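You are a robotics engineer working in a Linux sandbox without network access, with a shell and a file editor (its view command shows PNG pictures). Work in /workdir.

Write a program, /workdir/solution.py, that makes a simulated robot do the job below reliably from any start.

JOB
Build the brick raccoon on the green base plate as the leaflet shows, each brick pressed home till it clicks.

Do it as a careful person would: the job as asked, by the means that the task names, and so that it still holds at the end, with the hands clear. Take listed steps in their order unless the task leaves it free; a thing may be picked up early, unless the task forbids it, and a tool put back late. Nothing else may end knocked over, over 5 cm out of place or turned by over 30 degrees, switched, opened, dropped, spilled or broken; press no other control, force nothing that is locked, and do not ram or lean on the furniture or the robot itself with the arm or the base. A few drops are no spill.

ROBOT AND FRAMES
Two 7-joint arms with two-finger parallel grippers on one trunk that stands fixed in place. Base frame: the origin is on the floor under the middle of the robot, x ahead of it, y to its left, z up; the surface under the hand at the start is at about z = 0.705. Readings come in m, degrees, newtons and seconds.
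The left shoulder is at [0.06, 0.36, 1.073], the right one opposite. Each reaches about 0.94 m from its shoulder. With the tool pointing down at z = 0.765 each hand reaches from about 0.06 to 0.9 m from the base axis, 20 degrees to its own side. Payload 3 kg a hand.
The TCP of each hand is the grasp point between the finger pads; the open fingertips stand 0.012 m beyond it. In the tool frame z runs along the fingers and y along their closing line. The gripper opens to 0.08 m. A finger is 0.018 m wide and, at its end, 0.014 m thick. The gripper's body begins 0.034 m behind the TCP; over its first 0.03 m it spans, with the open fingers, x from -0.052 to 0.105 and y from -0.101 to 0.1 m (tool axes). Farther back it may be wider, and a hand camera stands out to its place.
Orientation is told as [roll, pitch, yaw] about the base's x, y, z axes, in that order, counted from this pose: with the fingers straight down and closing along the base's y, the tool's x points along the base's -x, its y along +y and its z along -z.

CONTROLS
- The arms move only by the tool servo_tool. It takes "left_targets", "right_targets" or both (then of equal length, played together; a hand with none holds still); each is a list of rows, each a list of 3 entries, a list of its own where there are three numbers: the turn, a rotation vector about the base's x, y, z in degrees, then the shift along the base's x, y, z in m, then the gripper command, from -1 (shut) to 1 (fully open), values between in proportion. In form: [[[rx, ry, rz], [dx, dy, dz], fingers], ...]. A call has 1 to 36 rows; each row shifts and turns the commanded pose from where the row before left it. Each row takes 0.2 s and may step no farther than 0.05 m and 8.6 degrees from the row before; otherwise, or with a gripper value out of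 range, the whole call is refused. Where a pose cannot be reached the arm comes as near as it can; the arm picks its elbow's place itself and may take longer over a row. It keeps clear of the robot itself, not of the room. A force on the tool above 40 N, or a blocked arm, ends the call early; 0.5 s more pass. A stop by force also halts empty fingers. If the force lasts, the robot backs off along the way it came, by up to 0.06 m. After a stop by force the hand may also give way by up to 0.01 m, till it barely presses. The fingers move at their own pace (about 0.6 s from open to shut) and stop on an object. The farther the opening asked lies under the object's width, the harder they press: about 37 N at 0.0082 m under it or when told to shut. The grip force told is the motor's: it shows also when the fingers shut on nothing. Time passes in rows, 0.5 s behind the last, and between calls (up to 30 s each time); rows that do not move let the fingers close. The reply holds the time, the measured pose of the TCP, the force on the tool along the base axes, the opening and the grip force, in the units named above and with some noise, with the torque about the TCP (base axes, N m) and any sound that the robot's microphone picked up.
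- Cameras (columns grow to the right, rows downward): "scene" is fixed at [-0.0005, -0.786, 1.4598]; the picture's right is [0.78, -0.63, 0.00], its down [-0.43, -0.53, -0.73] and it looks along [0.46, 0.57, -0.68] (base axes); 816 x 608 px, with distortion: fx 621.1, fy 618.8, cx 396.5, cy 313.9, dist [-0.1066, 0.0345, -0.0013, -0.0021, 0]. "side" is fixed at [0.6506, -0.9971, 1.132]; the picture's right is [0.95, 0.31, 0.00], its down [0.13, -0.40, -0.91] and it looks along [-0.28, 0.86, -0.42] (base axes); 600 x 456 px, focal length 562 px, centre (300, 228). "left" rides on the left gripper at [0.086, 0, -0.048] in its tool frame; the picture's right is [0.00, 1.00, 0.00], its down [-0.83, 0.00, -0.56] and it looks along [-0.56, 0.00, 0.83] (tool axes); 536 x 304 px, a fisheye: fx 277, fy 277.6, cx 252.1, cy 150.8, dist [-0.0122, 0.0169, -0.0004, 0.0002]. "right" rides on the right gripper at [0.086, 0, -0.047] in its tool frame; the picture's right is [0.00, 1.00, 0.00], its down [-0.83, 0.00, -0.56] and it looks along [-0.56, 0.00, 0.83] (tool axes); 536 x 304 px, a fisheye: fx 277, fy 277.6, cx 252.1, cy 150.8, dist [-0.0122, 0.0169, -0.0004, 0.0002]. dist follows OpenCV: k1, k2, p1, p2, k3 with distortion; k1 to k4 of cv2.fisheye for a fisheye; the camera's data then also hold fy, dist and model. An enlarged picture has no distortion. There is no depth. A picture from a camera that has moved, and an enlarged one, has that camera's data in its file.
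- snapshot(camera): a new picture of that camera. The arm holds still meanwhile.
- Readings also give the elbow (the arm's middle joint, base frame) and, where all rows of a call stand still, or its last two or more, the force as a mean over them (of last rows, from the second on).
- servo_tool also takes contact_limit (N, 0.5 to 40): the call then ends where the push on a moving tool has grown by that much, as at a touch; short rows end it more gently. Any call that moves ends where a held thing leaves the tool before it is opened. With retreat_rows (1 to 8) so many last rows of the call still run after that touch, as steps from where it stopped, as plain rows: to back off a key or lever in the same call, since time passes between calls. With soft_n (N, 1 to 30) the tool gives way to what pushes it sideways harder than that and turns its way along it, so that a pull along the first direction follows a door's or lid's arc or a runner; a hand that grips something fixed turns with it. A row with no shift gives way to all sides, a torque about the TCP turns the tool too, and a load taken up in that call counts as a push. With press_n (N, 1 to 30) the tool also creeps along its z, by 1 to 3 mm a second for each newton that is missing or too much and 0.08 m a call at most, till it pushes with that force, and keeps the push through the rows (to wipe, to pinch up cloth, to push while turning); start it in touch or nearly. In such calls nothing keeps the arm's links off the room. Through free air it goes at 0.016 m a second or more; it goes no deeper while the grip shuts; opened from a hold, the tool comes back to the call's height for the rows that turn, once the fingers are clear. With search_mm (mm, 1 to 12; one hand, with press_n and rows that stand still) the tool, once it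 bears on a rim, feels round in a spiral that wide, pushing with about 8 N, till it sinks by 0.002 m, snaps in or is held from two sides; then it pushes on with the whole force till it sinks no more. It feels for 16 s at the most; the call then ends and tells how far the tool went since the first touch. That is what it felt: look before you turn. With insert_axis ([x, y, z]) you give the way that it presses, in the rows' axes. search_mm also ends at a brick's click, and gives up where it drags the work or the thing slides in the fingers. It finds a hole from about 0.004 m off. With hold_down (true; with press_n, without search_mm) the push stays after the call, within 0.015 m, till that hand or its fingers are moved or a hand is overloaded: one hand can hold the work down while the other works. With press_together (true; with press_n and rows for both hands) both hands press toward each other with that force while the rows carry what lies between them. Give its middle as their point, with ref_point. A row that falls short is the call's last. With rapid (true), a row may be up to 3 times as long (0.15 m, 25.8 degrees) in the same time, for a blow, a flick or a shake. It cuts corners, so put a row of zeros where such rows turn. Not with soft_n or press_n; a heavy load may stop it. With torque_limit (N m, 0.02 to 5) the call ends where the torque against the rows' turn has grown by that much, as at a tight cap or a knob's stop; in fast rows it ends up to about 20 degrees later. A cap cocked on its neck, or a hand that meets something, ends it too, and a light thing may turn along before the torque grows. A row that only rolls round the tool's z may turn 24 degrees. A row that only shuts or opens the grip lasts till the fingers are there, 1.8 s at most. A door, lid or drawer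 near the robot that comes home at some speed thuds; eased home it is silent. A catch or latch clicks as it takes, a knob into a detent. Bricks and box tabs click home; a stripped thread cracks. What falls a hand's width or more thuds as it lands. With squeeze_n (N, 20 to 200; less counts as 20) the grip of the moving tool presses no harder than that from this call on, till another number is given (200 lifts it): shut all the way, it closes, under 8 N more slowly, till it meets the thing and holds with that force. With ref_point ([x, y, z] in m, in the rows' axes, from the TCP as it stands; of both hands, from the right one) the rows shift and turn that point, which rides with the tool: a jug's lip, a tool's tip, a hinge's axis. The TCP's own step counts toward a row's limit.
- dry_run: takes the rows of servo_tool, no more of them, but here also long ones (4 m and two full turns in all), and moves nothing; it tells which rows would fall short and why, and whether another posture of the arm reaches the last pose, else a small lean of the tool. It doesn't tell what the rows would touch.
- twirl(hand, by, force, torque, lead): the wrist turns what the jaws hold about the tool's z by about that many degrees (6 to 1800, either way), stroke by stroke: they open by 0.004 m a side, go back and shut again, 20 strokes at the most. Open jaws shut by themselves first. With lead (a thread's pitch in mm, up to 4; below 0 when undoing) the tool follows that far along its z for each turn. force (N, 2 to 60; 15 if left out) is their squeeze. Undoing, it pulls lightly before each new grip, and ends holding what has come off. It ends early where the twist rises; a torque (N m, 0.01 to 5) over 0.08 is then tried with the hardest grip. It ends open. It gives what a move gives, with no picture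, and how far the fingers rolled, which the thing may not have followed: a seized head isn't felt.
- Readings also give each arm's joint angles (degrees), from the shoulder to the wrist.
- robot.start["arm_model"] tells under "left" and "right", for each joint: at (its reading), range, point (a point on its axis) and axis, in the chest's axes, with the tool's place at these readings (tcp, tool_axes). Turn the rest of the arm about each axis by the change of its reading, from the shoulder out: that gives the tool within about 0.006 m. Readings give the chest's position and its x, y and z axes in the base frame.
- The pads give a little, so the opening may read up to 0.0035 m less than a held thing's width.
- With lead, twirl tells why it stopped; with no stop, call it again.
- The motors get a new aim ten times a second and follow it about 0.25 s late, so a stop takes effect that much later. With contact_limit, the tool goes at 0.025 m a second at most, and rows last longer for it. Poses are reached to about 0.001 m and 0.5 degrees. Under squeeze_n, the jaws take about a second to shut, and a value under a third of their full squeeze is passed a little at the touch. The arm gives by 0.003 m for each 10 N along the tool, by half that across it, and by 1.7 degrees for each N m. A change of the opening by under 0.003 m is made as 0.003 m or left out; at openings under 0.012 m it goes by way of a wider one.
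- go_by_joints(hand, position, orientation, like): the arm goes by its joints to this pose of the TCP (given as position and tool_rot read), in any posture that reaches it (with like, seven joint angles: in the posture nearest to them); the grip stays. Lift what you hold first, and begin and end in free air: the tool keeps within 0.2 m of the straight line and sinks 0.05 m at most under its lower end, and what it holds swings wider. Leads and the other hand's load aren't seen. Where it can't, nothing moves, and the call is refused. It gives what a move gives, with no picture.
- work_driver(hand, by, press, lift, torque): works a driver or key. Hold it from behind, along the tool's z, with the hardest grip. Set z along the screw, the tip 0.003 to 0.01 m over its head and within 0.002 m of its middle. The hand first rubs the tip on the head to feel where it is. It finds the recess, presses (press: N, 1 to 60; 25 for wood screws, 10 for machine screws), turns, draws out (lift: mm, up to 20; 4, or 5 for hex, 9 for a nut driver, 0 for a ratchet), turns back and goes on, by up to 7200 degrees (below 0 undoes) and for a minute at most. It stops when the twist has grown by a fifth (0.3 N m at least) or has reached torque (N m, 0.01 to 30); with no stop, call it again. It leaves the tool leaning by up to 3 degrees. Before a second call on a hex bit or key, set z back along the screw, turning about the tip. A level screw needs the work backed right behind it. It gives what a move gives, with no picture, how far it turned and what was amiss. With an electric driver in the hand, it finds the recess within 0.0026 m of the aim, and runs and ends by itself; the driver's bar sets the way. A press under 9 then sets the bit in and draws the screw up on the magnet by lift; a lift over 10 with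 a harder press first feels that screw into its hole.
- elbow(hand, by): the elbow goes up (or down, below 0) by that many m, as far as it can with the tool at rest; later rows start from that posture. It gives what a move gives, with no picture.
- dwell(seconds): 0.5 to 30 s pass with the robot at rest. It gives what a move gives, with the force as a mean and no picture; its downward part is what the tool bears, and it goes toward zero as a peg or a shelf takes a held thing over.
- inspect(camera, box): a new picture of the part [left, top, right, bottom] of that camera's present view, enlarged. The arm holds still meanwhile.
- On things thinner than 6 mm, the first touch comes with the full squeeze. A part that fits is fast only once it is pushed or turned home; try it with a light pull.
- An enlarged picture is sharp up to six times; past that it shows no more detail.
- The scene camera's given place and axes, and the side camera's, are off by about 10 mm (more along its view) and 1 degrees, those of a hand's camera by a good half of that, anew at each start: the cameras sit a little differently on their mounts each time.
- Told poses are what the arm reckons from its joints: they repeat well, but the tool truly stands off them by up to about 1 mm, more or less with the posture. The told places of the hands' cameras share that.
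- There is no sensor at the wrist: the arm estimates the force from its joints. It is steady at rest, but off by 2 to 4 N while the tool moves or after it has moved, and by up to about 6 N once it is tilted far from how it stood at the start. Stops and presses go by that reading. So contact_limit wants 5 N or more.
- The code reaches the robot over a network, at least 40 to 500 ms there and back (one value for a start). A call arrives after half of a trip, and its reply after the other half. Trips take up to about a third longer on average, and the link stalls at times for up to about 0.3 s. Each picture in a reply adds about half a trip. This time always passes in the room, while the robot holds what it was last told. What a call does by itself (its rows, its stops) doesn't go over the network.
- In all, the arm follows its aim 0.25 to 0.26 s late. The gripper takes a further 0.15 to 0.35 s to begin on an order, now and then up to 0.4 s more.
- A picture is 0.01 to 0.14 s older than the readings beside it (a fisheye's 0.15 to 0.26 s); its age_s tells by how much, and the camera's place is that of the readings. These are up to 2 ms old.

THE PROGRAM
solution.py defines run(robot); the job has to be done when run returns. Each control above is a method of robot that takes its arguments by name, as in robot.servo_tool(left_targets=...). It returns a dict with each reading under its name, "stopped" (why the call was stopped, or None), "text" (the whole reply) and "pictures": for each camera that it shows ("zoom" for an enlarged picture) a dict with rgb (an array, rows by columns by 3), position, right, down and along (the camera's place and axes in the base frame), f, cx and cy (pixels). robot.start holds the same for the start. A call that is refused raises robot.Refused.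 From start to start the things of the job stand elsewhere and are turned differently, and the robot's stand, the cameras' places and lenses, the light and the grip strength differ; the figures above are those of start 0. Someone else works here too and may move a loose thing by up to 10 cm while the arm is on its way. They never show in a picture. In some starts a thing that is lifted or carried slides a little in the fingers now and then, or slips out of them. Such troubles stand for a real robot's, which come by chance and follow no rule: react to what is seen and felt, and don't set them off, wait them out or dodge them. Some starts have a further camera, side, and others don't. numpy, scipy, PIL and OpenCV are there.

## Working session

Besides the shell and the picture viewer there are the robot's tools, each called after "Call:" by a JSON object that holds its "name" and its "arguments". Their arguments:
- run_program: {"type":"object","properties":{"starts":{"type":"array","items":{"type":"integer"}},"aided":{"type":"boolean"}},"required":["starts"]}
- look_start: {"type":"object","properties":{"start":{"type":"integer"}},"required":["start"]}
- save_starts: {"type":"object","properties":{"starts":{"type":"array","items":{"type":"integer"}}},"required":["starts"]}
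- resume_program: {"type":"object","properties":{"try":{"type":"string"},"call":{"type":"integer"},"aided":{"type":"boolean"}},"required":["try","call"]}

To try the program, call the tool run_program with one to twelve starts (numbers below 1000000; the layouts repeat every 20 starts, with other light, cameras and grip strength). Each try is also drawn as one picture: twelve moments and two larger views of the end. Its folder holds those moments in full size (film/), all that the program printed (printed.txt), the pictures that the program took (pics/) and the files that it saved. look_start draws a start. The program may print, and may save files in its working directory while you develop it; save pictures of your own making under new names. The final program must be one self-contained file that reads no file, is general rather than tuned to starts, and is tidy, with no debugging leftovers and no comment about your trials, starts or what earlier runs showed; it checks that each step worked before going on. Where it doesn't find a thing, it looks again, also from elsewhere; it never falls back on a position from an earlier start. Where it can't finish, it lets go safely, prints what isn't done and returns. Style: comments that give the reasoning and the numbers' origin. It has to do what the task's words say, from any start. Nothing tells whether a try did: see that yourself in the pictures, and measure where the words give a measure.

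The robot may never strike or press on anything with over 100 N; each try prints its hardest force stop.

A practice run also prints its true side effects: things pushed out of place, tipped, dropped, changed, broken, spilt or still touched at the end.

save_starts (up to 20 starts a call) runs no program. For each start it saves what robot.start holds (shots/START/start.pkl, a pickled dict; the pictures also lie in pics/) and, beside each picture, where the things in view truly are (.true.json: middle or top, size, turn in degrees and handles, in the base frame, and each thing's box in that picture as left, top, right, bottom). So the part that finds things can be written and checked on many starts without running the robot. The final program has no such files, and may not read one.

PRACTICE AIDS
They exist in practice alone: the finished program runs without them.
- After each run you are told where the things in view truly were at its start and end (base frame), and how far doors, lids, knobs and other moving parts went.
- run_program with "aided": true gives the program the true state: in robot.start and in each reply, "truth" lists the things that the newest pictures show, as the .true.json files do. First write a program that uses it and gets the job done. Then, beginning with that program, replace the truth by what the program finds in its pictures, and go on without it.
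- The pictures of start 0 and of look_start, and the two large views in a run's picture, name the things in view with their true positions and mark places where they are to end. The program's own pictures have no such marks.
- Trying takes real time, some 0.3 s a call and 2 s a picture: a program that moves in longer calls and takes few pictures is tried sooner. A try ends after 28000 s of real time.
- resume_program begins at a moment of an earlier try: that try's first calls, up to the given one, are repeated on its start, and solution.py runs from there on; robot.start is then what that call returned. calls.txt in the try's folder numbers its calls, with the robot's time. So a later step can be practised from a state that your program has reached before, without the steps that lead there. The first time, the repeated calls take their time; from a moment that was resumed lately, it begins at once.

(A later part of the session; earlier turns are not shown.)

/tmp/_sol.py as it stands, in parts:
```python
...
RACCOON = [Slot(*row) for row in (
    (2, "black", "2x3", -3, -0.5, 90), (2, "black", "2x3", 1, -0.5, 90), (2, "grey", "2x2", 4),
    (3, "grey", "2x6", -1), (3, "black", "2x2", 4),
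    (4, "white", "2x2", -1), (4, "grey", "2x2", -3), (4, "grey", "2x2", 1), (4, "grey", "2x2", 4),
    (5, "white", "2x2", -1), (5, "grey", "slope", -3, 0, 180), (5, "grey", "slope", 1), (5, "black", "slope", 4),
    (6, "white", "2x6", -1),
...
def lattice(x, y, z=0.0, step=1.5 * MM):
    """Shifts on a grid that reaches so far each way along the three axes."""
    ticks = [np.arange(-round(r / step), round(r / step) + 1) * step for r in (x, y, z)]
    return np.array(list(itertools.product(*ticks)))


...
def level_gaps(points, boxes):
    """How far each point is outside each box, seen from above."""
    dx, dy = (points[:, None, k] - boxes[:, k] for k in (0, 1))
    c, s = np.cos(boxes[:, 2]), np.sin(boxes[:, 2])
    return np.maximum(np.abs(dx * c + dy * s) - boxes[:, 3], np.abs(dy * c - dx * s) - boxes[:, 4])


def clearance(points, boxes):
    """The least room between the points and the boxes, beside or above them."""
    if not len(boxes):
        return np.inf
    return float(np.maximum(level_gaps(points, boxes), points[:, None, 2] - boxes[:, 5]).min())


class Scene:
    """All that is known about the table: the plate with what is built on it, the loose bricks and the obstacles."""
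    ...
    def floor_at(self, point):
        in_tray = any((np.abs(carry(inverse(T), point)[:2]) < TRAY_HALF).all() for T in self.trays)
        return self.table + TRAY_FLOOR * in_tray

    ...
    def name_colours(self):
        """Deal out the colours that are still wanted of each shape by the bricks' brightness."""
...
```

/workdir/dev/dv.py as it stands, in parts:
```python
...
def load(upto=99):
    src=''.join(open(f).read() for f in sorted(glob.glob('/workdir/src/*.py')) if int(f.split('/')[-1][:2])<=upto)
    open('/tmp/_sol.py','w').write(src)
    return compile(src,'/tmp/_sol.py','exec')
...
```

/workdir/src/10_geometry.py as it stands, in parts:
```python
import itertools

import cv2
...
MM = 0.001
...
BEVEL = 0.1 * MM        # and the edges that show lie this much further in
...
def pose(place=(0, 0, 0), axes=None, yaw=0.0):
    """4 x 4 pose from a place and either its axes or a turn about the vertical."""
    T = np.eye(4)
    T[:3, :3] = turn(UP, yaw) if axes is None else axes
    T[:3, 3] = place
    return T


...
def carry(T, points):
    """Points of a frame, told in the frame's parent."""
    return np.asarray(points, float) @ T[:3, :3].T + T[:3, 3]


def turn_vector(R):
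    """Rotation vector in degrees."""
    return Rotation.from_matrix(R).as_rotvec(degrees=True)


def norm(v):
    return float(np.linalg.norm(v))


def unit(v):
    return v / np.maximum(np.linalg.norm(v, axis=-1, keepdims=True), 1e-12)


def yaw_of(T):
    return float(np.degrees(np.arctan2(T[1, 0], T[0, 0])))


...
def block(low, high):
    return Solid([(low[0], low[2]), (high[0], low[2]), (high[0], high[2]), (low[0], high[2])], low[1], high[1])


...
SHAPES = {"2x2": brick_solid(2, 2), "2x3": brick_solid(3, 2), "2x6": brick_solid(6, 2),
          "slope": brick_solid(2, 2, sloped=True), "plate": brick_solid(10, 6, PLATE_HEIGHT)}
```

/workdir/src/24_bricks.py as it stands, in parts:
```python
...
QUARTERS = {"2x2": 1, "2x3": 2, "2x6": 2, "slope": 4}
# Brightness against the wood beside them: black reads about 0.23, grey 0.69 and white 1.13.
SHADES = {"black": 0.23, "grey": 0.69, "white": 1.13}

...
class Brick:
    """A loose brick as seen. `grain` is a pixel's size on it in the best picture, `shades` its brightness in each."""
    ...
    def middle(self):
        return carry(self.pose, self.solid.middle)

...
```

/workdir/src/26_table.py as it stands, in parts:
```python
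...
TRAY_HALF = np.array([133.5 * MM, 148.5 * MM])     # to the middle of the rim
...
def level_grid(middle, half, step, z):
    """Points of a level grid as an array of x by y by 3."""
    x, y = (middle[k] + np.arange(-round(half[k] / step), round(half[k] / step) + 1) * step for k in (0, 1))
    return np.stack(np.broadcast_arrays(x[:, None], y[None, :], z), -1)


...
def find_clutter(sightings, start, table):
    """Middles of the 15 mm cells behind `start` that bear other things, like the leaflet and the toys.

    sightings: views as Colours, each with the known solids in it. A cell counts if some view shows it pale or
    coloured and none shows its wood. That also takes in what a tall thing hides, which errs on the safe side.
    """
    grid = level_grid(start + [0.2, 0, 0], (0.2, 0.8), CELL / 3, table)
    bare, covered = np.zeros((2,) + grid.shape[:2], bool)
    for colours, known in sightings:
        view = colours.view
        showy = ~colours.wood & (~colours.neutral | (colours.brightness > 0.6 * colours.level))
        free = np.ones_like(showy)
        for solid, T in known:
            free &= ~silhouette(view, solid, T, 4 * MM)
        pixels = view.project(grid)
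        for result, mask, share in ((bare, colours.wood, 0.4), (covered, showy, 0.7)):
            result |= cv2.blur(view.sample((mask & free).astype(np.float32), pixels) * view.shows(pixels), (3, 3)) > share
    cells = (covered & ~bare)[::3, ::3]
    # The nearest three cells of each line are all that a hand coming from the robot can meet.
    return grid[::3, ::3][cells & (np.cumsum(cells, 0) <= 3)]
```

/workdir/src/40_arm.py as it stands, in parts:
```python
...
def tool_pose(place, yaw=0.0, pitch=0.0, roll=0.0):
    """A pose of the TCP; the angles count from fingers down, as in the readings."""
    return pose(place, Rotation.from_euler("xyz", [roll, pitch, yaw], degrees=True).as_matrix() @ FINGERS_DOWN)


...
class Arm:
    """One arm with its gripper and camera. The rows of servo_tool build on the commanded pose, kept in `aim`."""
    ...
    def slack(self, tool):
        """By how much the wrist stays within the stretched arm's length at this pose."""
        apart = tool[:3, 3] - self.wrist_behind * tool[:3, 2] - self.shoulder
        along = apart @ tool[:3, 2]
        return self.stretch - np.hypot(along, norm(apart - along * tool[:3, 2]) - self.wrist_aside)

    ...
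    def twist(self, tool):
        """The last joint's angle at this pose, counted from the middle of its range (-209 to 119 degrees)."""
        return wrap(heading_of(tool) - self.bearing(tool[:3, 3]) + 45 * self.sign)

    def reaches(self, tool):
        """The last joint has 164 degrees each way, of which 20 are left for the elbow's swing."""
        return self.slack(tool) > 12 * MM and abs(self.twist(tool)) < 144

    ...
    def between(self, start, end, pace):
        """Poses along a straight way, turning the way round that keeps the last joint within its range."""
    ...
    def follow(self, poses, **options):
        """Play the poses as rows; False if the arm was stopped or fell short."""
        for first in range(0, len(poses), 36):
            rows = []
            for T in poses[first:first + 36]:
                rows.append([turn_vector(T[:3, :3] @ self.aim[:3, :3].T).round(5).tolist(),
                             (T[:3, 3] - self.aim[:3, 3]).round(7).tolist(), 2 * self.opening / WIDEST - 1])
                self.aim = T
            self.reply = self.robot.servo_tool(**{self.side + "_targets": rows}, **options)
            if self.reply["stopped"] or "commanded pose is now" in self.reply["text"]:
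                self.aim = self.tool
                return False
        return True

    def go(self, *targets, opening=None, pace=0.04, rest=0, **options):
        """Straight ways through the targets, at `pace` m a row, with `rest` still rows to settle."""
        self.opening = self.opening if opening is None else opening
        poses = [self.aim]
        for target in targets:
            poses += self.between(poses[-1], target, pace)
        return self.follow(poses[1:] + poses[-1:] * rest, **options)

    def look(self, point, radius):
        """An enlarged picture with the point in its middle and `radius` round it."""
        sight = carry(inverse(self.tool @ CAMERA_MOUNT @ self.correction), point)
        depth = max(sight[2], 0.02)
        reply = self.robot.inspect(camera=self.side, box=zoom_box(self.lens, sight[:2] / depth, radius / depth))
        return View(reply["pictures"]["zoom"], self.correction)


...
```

View /workdir/view/a.png

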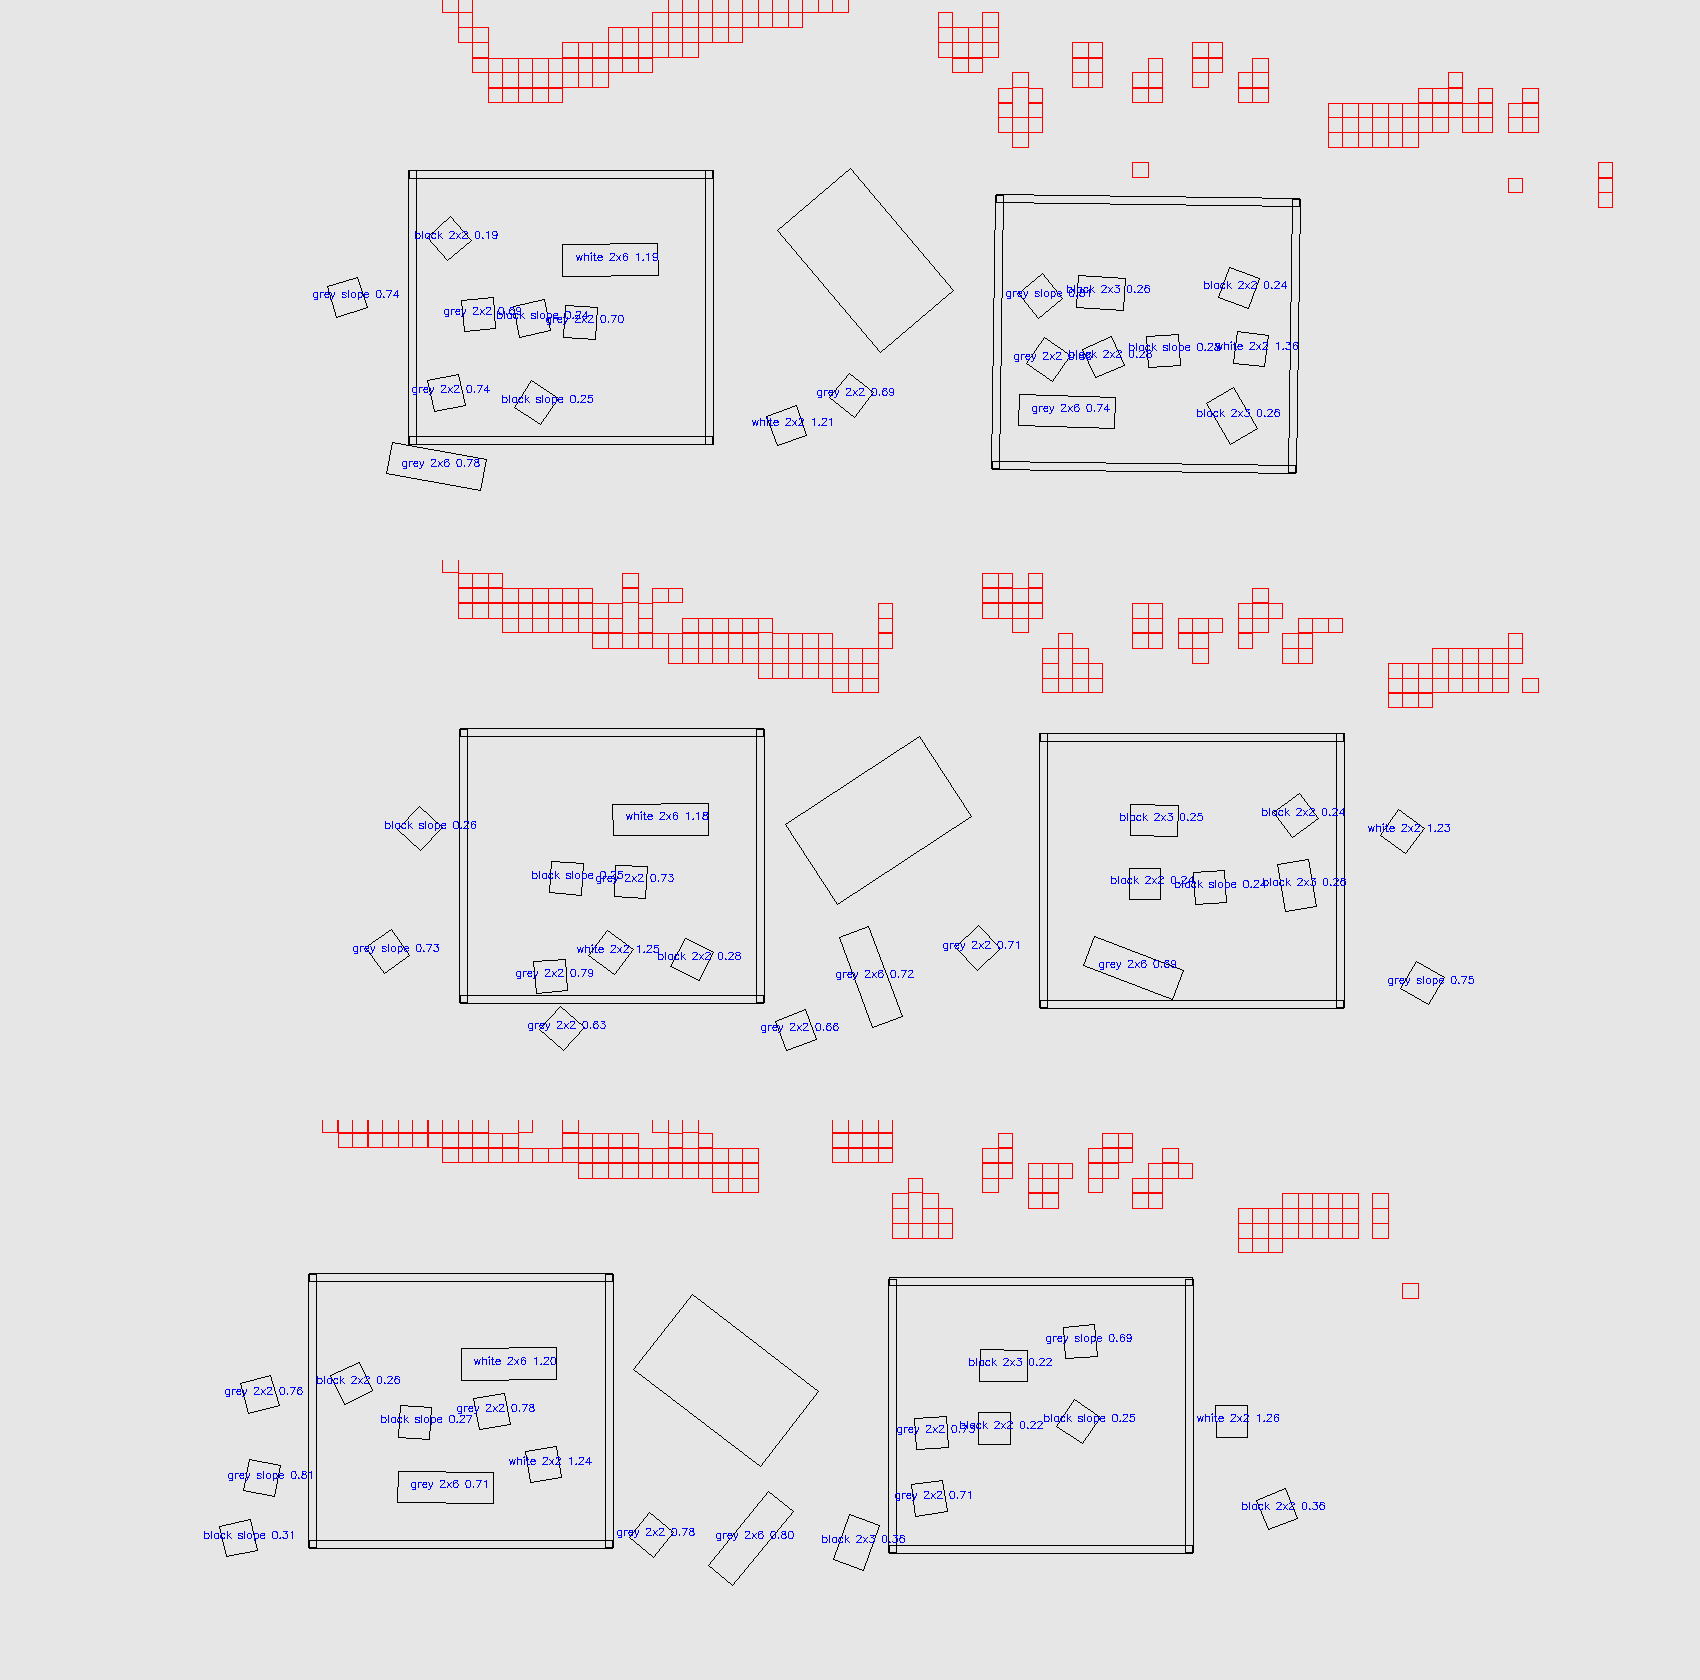

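```bash
cd /workdir && python - <<'EOF'
s=open('src/24_bricks.py').read()
s=s.replace("black reads about 0.23, grey 0.69 and white 1.13.","black reads about 0.25, grey 0.73 and white 1.2.").replace('{"black": 0.23, "grey": 0.69, "white": 1.13}','{"black": 0.25, "grey": 0.73, "white": 1.2}')
open('src/24_bricks.py','w').write(s)
s=open('src/26_table.py').read()
s=s.replace("""    cells = (covered & ~bare)[::3, ::3]
""","""    cells = (covered & ~bare)[::3, ::3]
    cells &= cv2.blur(cells.astype(np.float32), (3, 3)) > 2.5 / 9       # specks and scribbles stand in nobody's way
""")
open('src/26_table.py','w').write(s)
s=open('src/10_geometry.py').read()
s=s.replace("import itertools\n","import functools\nimport itertools\n")
open('src/10_geometry.py','w').write(s)
s=open('src/40_arm.py').read()
s=s.replace('''    def look(self, point, radius):''','''    def home_in(self, target, tolerance=0.2 * MM, tries=3, **options):
        """Move by what the measured pose still lacks; the arm trails its command by up to 2 mm but follows small steps well."""
        for _ in range(tries):
            shift, R = target[:3, 3] - self.tool[:3, 3], target[:3, :3] @ self.tool[:3, :3].T
            if norm(shift) < tolerance and norm(turn_vector(R)) < tolerance / MM:
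                break
            if not self.go(pose(self.aim[:3, 3] + shift, R @ self.aim[:3, :3]), rest=2, **options):
                return False
        return True

    def fingers(self):
        """The fingers as they stand now, as solids that hide things from the camera."""
        half = self.width / 2
        spans = [(-0.01, 0.0095, half - 0.5 * MM, half + 0.016), (-0.04, -0.008, half + 0.004, half + 0.028)]
        return [(block((-0.011, min(sign * a, sign * b), low), (0.011, max(sign * a, sign * b), high)), self.tool)
                for low, high, a, b in spans for sign in (1, -1)]

    def look(self, point, radius):''')
s=s.replace('''            if self.reply["stopped"] or "commanded pose is now" in self.reply["text"]:
''','''            # Out of reach, the arm stays short of its aim and the next rows build on where it is.
            short = not options and norm(self.tool[:3, 3] - self.aim[:3, 3]) > 6 * MM
            if self.reply["stopped"] or "commanded pose is now" in self.reply["text"] or short:
''')
open('src/40_arm.py','w').write(s)
EOF
cat > src/50_plan.py <<'EOF'


TIP = 12 * MM           # the fingertips stand so far beyond the TCP
HOVER = 30 * MM         # a brick this far over its seat clears the studs of its neighbours by 6 mm
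RELEASE = 7 * MM        # the fingers open by this much to let go


@functools.lru_cache(None)
def hand_points(opening):
    """Points on the hand's underside, in the tool frame. The sizes are from pictures of one hand taken by the other."""
    half = opening / 2
    patches = [(-0.0095, 0.0095, sign * half, sign * (half + 0.0155), TIP, 0.005) for sign in (1, -1)]        # pads
    patches += [(-0.011, 0.011, sign * half, sign * (half + 0.027), -0.012, 0.011) for sign in (1, -1)]      # knuckles
    patches += [(-0.03, 0.03, -0.102, 0.102, -0.034, 0.02),         # housing
                (-0.052, 0.105, -0.022, 0.022, -0.036, 0.022),      # camera, and the plug on the other side
                (-0.055, 0.055, -0.06, 0.06, -0.1, 0.03)]           # wrist
    return np.array([(x, y, z) for x0, x1, y0, y1, z, step in patches
                     for x in np.linspace(x0, x1, int(np.ceil(abs(x1 - x0) / step)) + 1)
                     for y in np.linspace(y0, y1, int(np.ceil(abs(y1 - y0) / step)) + 1)])


class Grip:
    """A way to hold an upright brick. `pose` is the TCP's in the brick's frame; only a `firm` grip presses."""

    def __init__(self, shape, quarter, tips, offset):
        self.pose = pose(yaw=90 * quarter) @ tool_pose((offset, 0, tips + TIP))
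        self.width = round(2 * (SHAPES[shape].high[1 - quarter % 2] + BEVEL), 4)
        self.firm = offset == 0 and 7 * MM < tips < 11 * MM
        self.cost = abs(tips - 7.5 * MM) / (3 * MM) + abs(offset) / (8 * MM)


def grips_of(shape):
    """Fingertips 7.5 mm over a brick's underside pass the studs it is pressed onto. At 10.8 mm they pass the rim
    beside a brick in a tray, at 15.8 mm beside one on the table. A slope's low lip takes them at 2.5 mm."""
    grips = []
    for quarter in range(4):
        along, across = SHAPES[shape].high[[quarter % 2, 1 - quarter % 2]]
        lipped = shape == "slope" and quarter % 2
        offsets = np.arange(-int(along / (6 * MM)), int(along / (6 * MM)) + 1) * 5 * MM
        for tips, offset in itertools.product([2.5 * MM] if lipped else [7.5 * MM, 10.8 * MM, 15.8 * MM], offsets):
            grip = Grip(shape, quarter, tips, offset)
            on_roof = shape == "slope" and not lipped and grip.pose[0, 3] > (12 * MM - tips) * 1.3 + 5 * MM
            if across < 0.03 and not on_roof:
                grips.append(grip)
    return sorted(grips, key=lambda grip: grip.cost)


GRIPS = {shape: grips_of(shape) for shape in QUARTERS}


class Move:
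    """An arm takes a brick by a grip and brings it to `goal`: its slot, or (slot None) a free spot."""

    def __init__(self, arm, brick, grip, opening, cost, goal=None, slot=None):
        self.arm, self.brick, self.grip, self.opening = arm, brick, grip, opening
        self.cost, self.goal, self.slot = cost, goal, slot

    def to(self, goal, cost, slot=None):
        return Move(self.arm, self.brick, self.grip, self.opening, self.cost + cost, goal, slot)


def cheapest(moves):
    return min(moves, key=lambda move: move.cost, default=None)


class Planner:
    """Chooses the brick, the arm and the grip. Costs count about one for each millimetre of room that is lacking."""

    def __init__(self, scene, arms):
        self.scene, self.arms = scene, arms

    def strain(self, arm, tool, points):
        """What speaks against this pose: a stretched arm, a wound-up wrist, the leaflet or toys near the hand."""
        near = clearance(points, self.scene.clutter)
        return (max(0.0, 0.04 - arm.slack(tool)) / 0.01 + max(0.0, abs(arm.twist(tool)) - 110) / 20
                + 3 * max(0.0, -arm.sign * tool[1, 3]) + max(0.0, 0.01 - near) / (1.5 * MM))

    def holds(self, brick, boxes, firm_only=False):
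        """The moves that get hold of a brick among the boxes, easiest grips first."""
        boxes = boxes[level_gaps(brick.middle[None], boxes)[0] < 0.17]
        upright = pose(brick.pose[:3, 3], yaw=yaw_of(brick.pose))
        for grip in GRIPS[brick.shape]:
            tool = upright @ grip.pose
            arms = [arm for arm in self.arms if arm.reaches(tool)]
            if not arms or firm_only and not grip.firm:
                continue
            # The fingers open as far as leaves equal room inside and outside of them.
            room, opening = max((min(gap, clearance(carry(tool, hand_points(grip.width + 2 * gap)), boxes)), grip.width + 2 * gap)
                                for gap in (2 * MM, 3 * MM, 4.5 * MM))
            if room > 1.3 * MM:
                for arm in arms:
                    strain = self.strain(arm, tool, carry(tool, hand_points(opening)))
                    yield Move(arm, brick, grip, opening, grip.cost + max(0.0, 3.3 - room / MM) * 2 + strain)

    def landing(self, move, goal, boxes):
        """The cost of letting go of the move's brick at this pose, or None if the hand can't get there."""
        tool = goal @ move.grip.pose
        if not move.arm.reaches(tool):
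            return None
        points = carry(tool, hand_points(move.grip.width + RELEASE))
        return self.strain(move.arm, tool, points) if clearance(points, boxes) > 1.5 * MM else None

    def others(self, *bricks):
        return [other for other in self.scene.loose if other not in bricks]

    def seatings(self, move, slot, boxes):
        """The ways in which a held brick goes into the slot."""
        for quarter in range(0, 4, QUARTERS[slot.shape]):
            goal = self.scene.plate @ slot.pose @ pose(yaw=90 * quarter)
            cost = self.landing(move, goal, boxes)
            if cost is not None:
                yield move.to(goal, cost, slot)

    def direct(self, brick, slot, boxes):
        return cheapest(seating for move in self.holds(brick, boxes, True) for seating in self.seatings(move, slot, boxes))

    def spots(self, brick, near, boxes):
        """Free places for the brick, nearest first. All lie between the trays' outer corners, so on the table."""
        scene = self.scene
        corners = [carry(T, lattice(1, 1, step=1) * np.append(TRAY_HALF, 0)) for T in scene.trays]
        corners = np.vstack(corners + [[other.middle for other in scene.loose + [brick]], [scene.plate[:3, 3]]])
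        outline = cv2.convexHull(corners[:, :2].astype(np.float32))
        grid = level_grid(scene.plate[:3, 3], (0.3, 0.6), 0.015, scene.table).reshape(-1, 3)
        grid = grid[level_gaps(grid, np.vstack([boxes, scene.clutter])).min(1) > norm(brick.solid.high[:2]) + 12 * MM]
        grid = [spot for spot in grid if cv2.pointPolygonTest(outline, (spot[0], spot[1]), True) > 0.02]
        return sorted((np.append(spot[:2], scene.floor_at(spot)) for spot in grid), key=lambda spot: norm(spot - near))

    def shift(self, brick, serves, moves=None):
        """A move that sets the brick down where `serves(brick there, boxes)` holds."""
        boxes = self.scene.boxes(self.others(brick))
        moves = sorted(self.holds(brick, boxes) if moves is None else moves, key=lambda move: move.cost)
        moves = [move for arm in self.arms for move in [m for m in moves if m.arm is arm][:4]]
        spots = self.spots(brick, 0.5 * (brick.middle + self.scene.plate[:3, 3]), boxes) if moves else []
        best, tried = None, []
        for spot in spots:
            if any(norm(spot - other) < 0.04 for other in tried):
                continue
            tried.append(spot)
            for yaw in (0, 45, -45, 90, -90, 135, -135, 180):
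                there = Brick(brick.shape, pose(spot, yaw=yaw_of(brick.pose) + yaw), 1, 0, 0)
                costs = [self.landing(move, there.pose, boxes) for move in moves]
                move = cheapest(m.to(there.pose, c + abs(yaw) / 180 + len(tried) / 4) for m, c in zip(moves, costs) if c is not None)
                if move and (best is None or move.cost < best.cost):
                    after = serves(there, boxes)
                    if after and (best is None or move.cost + after.cost < best.cost):
                        best = move.to(move.goal, after.cost)
            if best and best.cost < min(move.cost for move in moves) + len(tried) / 4 + 1.5:
                break
        return best

    def stays_handy(self, brick, boxes):
        """A hold that the brick will still offer beside the finished raccoon."""
        finished = np.vstack([boxes, self.scene.boxes([], RACCOON)])
        return cheapest(self.holds(brick, finished, True))

    def free_up(self, bricks, serves):
        """A move that sets one of the bricks down where it serves, or else takes a neighbour out of its way."""
        move = cheapest(filter(None, (self.shift(brick, serves) for brick in bricks)))
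        pairs = [(brick, other) for brick in bricks for other in self.others(brick) if norm(other.middle - brick.middle) < 0.11]
        pairs.sort(key=lambda pair: (not any(self.holds(pair[0], self.scene.boxes(self.others(*pair)))),
                                     norm(pair[0].middle - pair[1].middle)))
        for _, other in pairs:
            move = move or self.shift(other, self.stays_handy)
        return move

    def next_move(self, slot):
        """The next move toward filling the slot, or None."""
        scene = self.scene
        bricks = [brick for brick in scene.loose if (brick.colour, brick.shape) == (slot.colour, slot.shape)]
        directs = [move for move in (self.direct(brick, slot, scene.boxes(self.others(brick))) for brick in bricks) if move]
        # Once the building has grown by this brick, the hand may not get down beside it any more.
        now, grown = scene.boxes([]), scene.boxes([], scene.built + [slot])
        for brick in scene.loose:
            if norm(brick.middle - scene.plate[:3, 3]) < 0.2 and any(self.holds(brick, now)) and not any(self.holds(brick, grown)):
                move = cheapest(move for move in directs if move.brick is brick) or self.free_up([brick], self.stays_handy)
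                if move:
                    return move
        # Bricks near the plate go first for the same reason.
        move = min(directs, key=lambda move: move.cost + 10 * min(norm(move.brick.middle - scene.plate[:3, 3]), 0.25), default=None)
        if move and move.cost < 12:
            return move
        detour = self.free_up(bricks, lambda there, boxes: self.direct(there, slot, boxes))
        return detour if detour and (move is None or detour.cost + 6 < move.cost) else move

    def face(self):
        """The plate looks the same turned half round; build the way round that is easier on the arms."""
        def effort(plate):
            tools = [[plate @ slot.pose @ pose(yaw=-yaw_of(slot.pose) + half) @ GRIPS["2x2"][0].pose for half in (0, 180)]
                     for slot in RACCOON]
            return sum(min(self.strain(arm, tool, carry(tool, hand_points(0.04))) + 10 * (not arm.reaches(tool)) for tool in pair)
                       for pair in tools for arm in self.arms)
        self.scene.plate = min((self.scene.plate, self.scene.plate @ pose(yaw=180)), key=effort)

    def route(self, arm, goal, load):
        """Poses of a way to the goal that keeps as low as the things on the table allow.

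        load: points of what the hand holds, in the tool frame. The hand turns on the way, or before it sets out,
        or short of the goal, whichever keeps it lowest.
        """
        scene, start = self.scene, arm.aim
        points = np.vstack([hand_points(round(max(arm.width, arm.opening), 3)), load])
        boxes = scene.boxes()
        short = pose(unit((arm.shoulder - goal[:3, 3]) * [1, 1, 0]) * 0.07) @ goal
        ways = []
        for stops in ([goal], [pose(start[:3, 3], goal[:3, :3]), goal], [short, goal]):
            way = [start]
            for stop in stops:
                way += arm.between(way[-1], stop, 0.035)
            heights = []
            for T in way:
                hand = carry(T, points)
                lacking = [scene.table + 0.035 - hand[:, 2].min(), 0.0]
                for group, beside, over in ((boxes, 0.02, 5 * MM), (scene.clutter, 0.0, 0.0)):
                    lacking.append(np.where(level_gaps(hand, group) < beside, group[:, 5] + over - hand[:, 2:], 0).max(initial=0))
                heights.append(T[2, 3] + max(lacking))
            count = np.arange(len(way))
            heights = (np.array(heights) - 0.03 * (np.abs(count - count[:, None]) - 1).clip(0)).max(1)
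            ways.append((heights.max() + 0.002 * len(way), [pose(np.append(T[:2, 3], z), T[:3, :3]) for T, z in zip(way, heights)]))
        way = min(ways, key=lambda item: item[0])[1]
        return arm.between(start, way[0], 0.035) + way[1:] + arm.between(way[-1], goal, 0.035)
EOF
cat > dev/t10.py <<'EOF'
from t9 import *
class FakeRobot:
    def __init__(s,k): s.start=pickle.load(open(f'/workdir/shots/{k}/start.pkl','rb'))
def load_scene(s):
    d=pickle.load(open(f'/tmp/scene{s}.pkl','rb')); sc=Scene(d['plate']); sc.trays=d['trays']; sc.clutter=d['clutter']
    for b in d['loose']:
        k=Brick(b['shape'],b['pose'],b['quality'],b['grain'],0); k.shades=b['shades']; sc.loose.append(k)
    sc.name_colours(); return sc
if __name__=='__main__':
  for s in map(int,sys.argv[1:]):
    sc=load_scene(s); r=FakeRobot(s); arms=[Arm(r,'left'),Arm(r,'right')]; pl=Planner(sc,arms); pl.face(); out=[]; t=time.time()
    for slot in RACCOON:
        for _ in range(6):
            m=pl.next_move(slot)
            if m is None: out.append('NONE'); break
            out.append(('%s%s%.0f'%(m.arm.side[0].upper(),'' if m.slot else '~',m.cost)))
            if m.slot: sc.loose.remove(m.brick); break
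            m.brick.pose=m.goal
        else: out.append('LOOP')
        sc.built.append(slot); sc.name_colours()
    print(s,' '.join(out),'t %.0f'%(time.time()-t),flush=True)
EOF
cd dev; python t10.py 0 1 2 3 4 5 6 7 8 9 > /tmp/a.txt & python t10.py 10 11 12 13 14 15 16 17 18 19; wait; cat /tmp/a.txt
```

```text
10 R3 R0 L0 L0 R0 R0 R1 L0 L0 NONE L1 R0 L0 L0 R0 R1 NONE R0 R1 L0 t 1
11 R0 L1 L2 R0 L1 R4 L0 L0 L1 NONE L~3 L0 NONE L1 L0 R4 R0 R0 L0 R0 L0 t 1
12 R~0 L0 R0 R0 L0 R0 L0 L0 L0 R0 R0 L0 R0 L0 L0 NONE L0 R0 R0 R3 L4 t 1
13 R0 R0 R0 L0 R0 L4 R0 L0 L0 R~6 R0 R4 L~4 R0 R0 L0 L4 R0 L0 R1 L2 L0 t 1
14 R0 R0 R3 R0 R3 R0 L0 L~1 R0 L~4 R3 L1 L0 R0 R3 L0 L~3 L0 L0 R0 R4 L0 L~6 R0 t 5
15 R0 R5 L0 L0 L0 L0 L0 L0 R0 R4 R0 L~2 L0 R0 L0 R4 R0 R0 L0 L1 L0 t 1
16 L0 R~1 L0 L0 L0 L0 L0 L0 L0 L0 R~1 L0 L0 R~3 L1 L0 L0 L0 R1 R~1 L0 L0 L1 R~1 L0 t 2
17 R0 R0 R0 L0 R0 R0 R0 L0 L0 L0 L0 R2 R0 L0 L0 R0 L0 R4 L0 L0 t 1
18 R0 R0 R0 L2 R0 R1 R0 R0 L0 R~6 R0 R4 L0 L0 L1 L3 R0 L0 R4 R1 L0 t 1
19 R0 L1 L0 L0 L0 L0 L0 L0 L0 R0 L0 R1 L0 L0 L0 R0 R1 R4 L0 R1 t 1
0 R0 R3 R0 R0 R0 R0 R0 R0 L0 L0 R0 L~2 L0 R0 L0 L0 R0 L0 L1 L0 L~2 L0 t 1
1 R0 R0 L0 L0 L0 L0 R0 L0 L0 R0 L4 R~4 R0 L0 L0 R3 R0 R0 R4 R0 L0 t 1
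2 R0 R0 R0 R0 R0 L0 R0 R0 R0 R0 R1 L4 L1 L0 L0 L0 R0 L0 R1 L0 t 1
3 R1 R0 R0 R1 R0 L0 L0 R0 L0 R0 R0 L0 L1 L0 L0 R0 L1 L~6 L0 L0 R0 t 1
4 R0 R0 R0 R0 R0 R0 R0 L0 L0 R0 L0 R0 L1 L0 L1 R0 L0 L0 R~1 R0 L~4 R0 t 2
5 R0 R0 R0 R0 R0 R0 R0 R0 L0 L0 L0 R5 L0 L0 L0 L0 R~6 R0 L0 L0 R0 t 1
6 R0 R0 L0 R0 L0 L0 R1 L0 L0 R0 L0 R0 R0 L0 L4 R0 R0 L0 L1 L3 t 1
7 L1 R0 L0 L0 L0 R1 L0 L0 L0 NONE L5 R~4 R1 L0 L0 L0 L0 R0 L5 L1 R0 t 1
8 R0 R0 R0 L0 R0 L0 L0 L0 L0 R0 L0 R~2 L0 L0 L0 R~8 R0 R0 L~2 L0 L0 L~0 L0 R0 t 1
9 R0 R2 L0 L4 L0 L0 R0 L0 L0 R0 L0 R~3 L0 L0 L0 L0 L0 R1 R5 L0 R1 t 1
```

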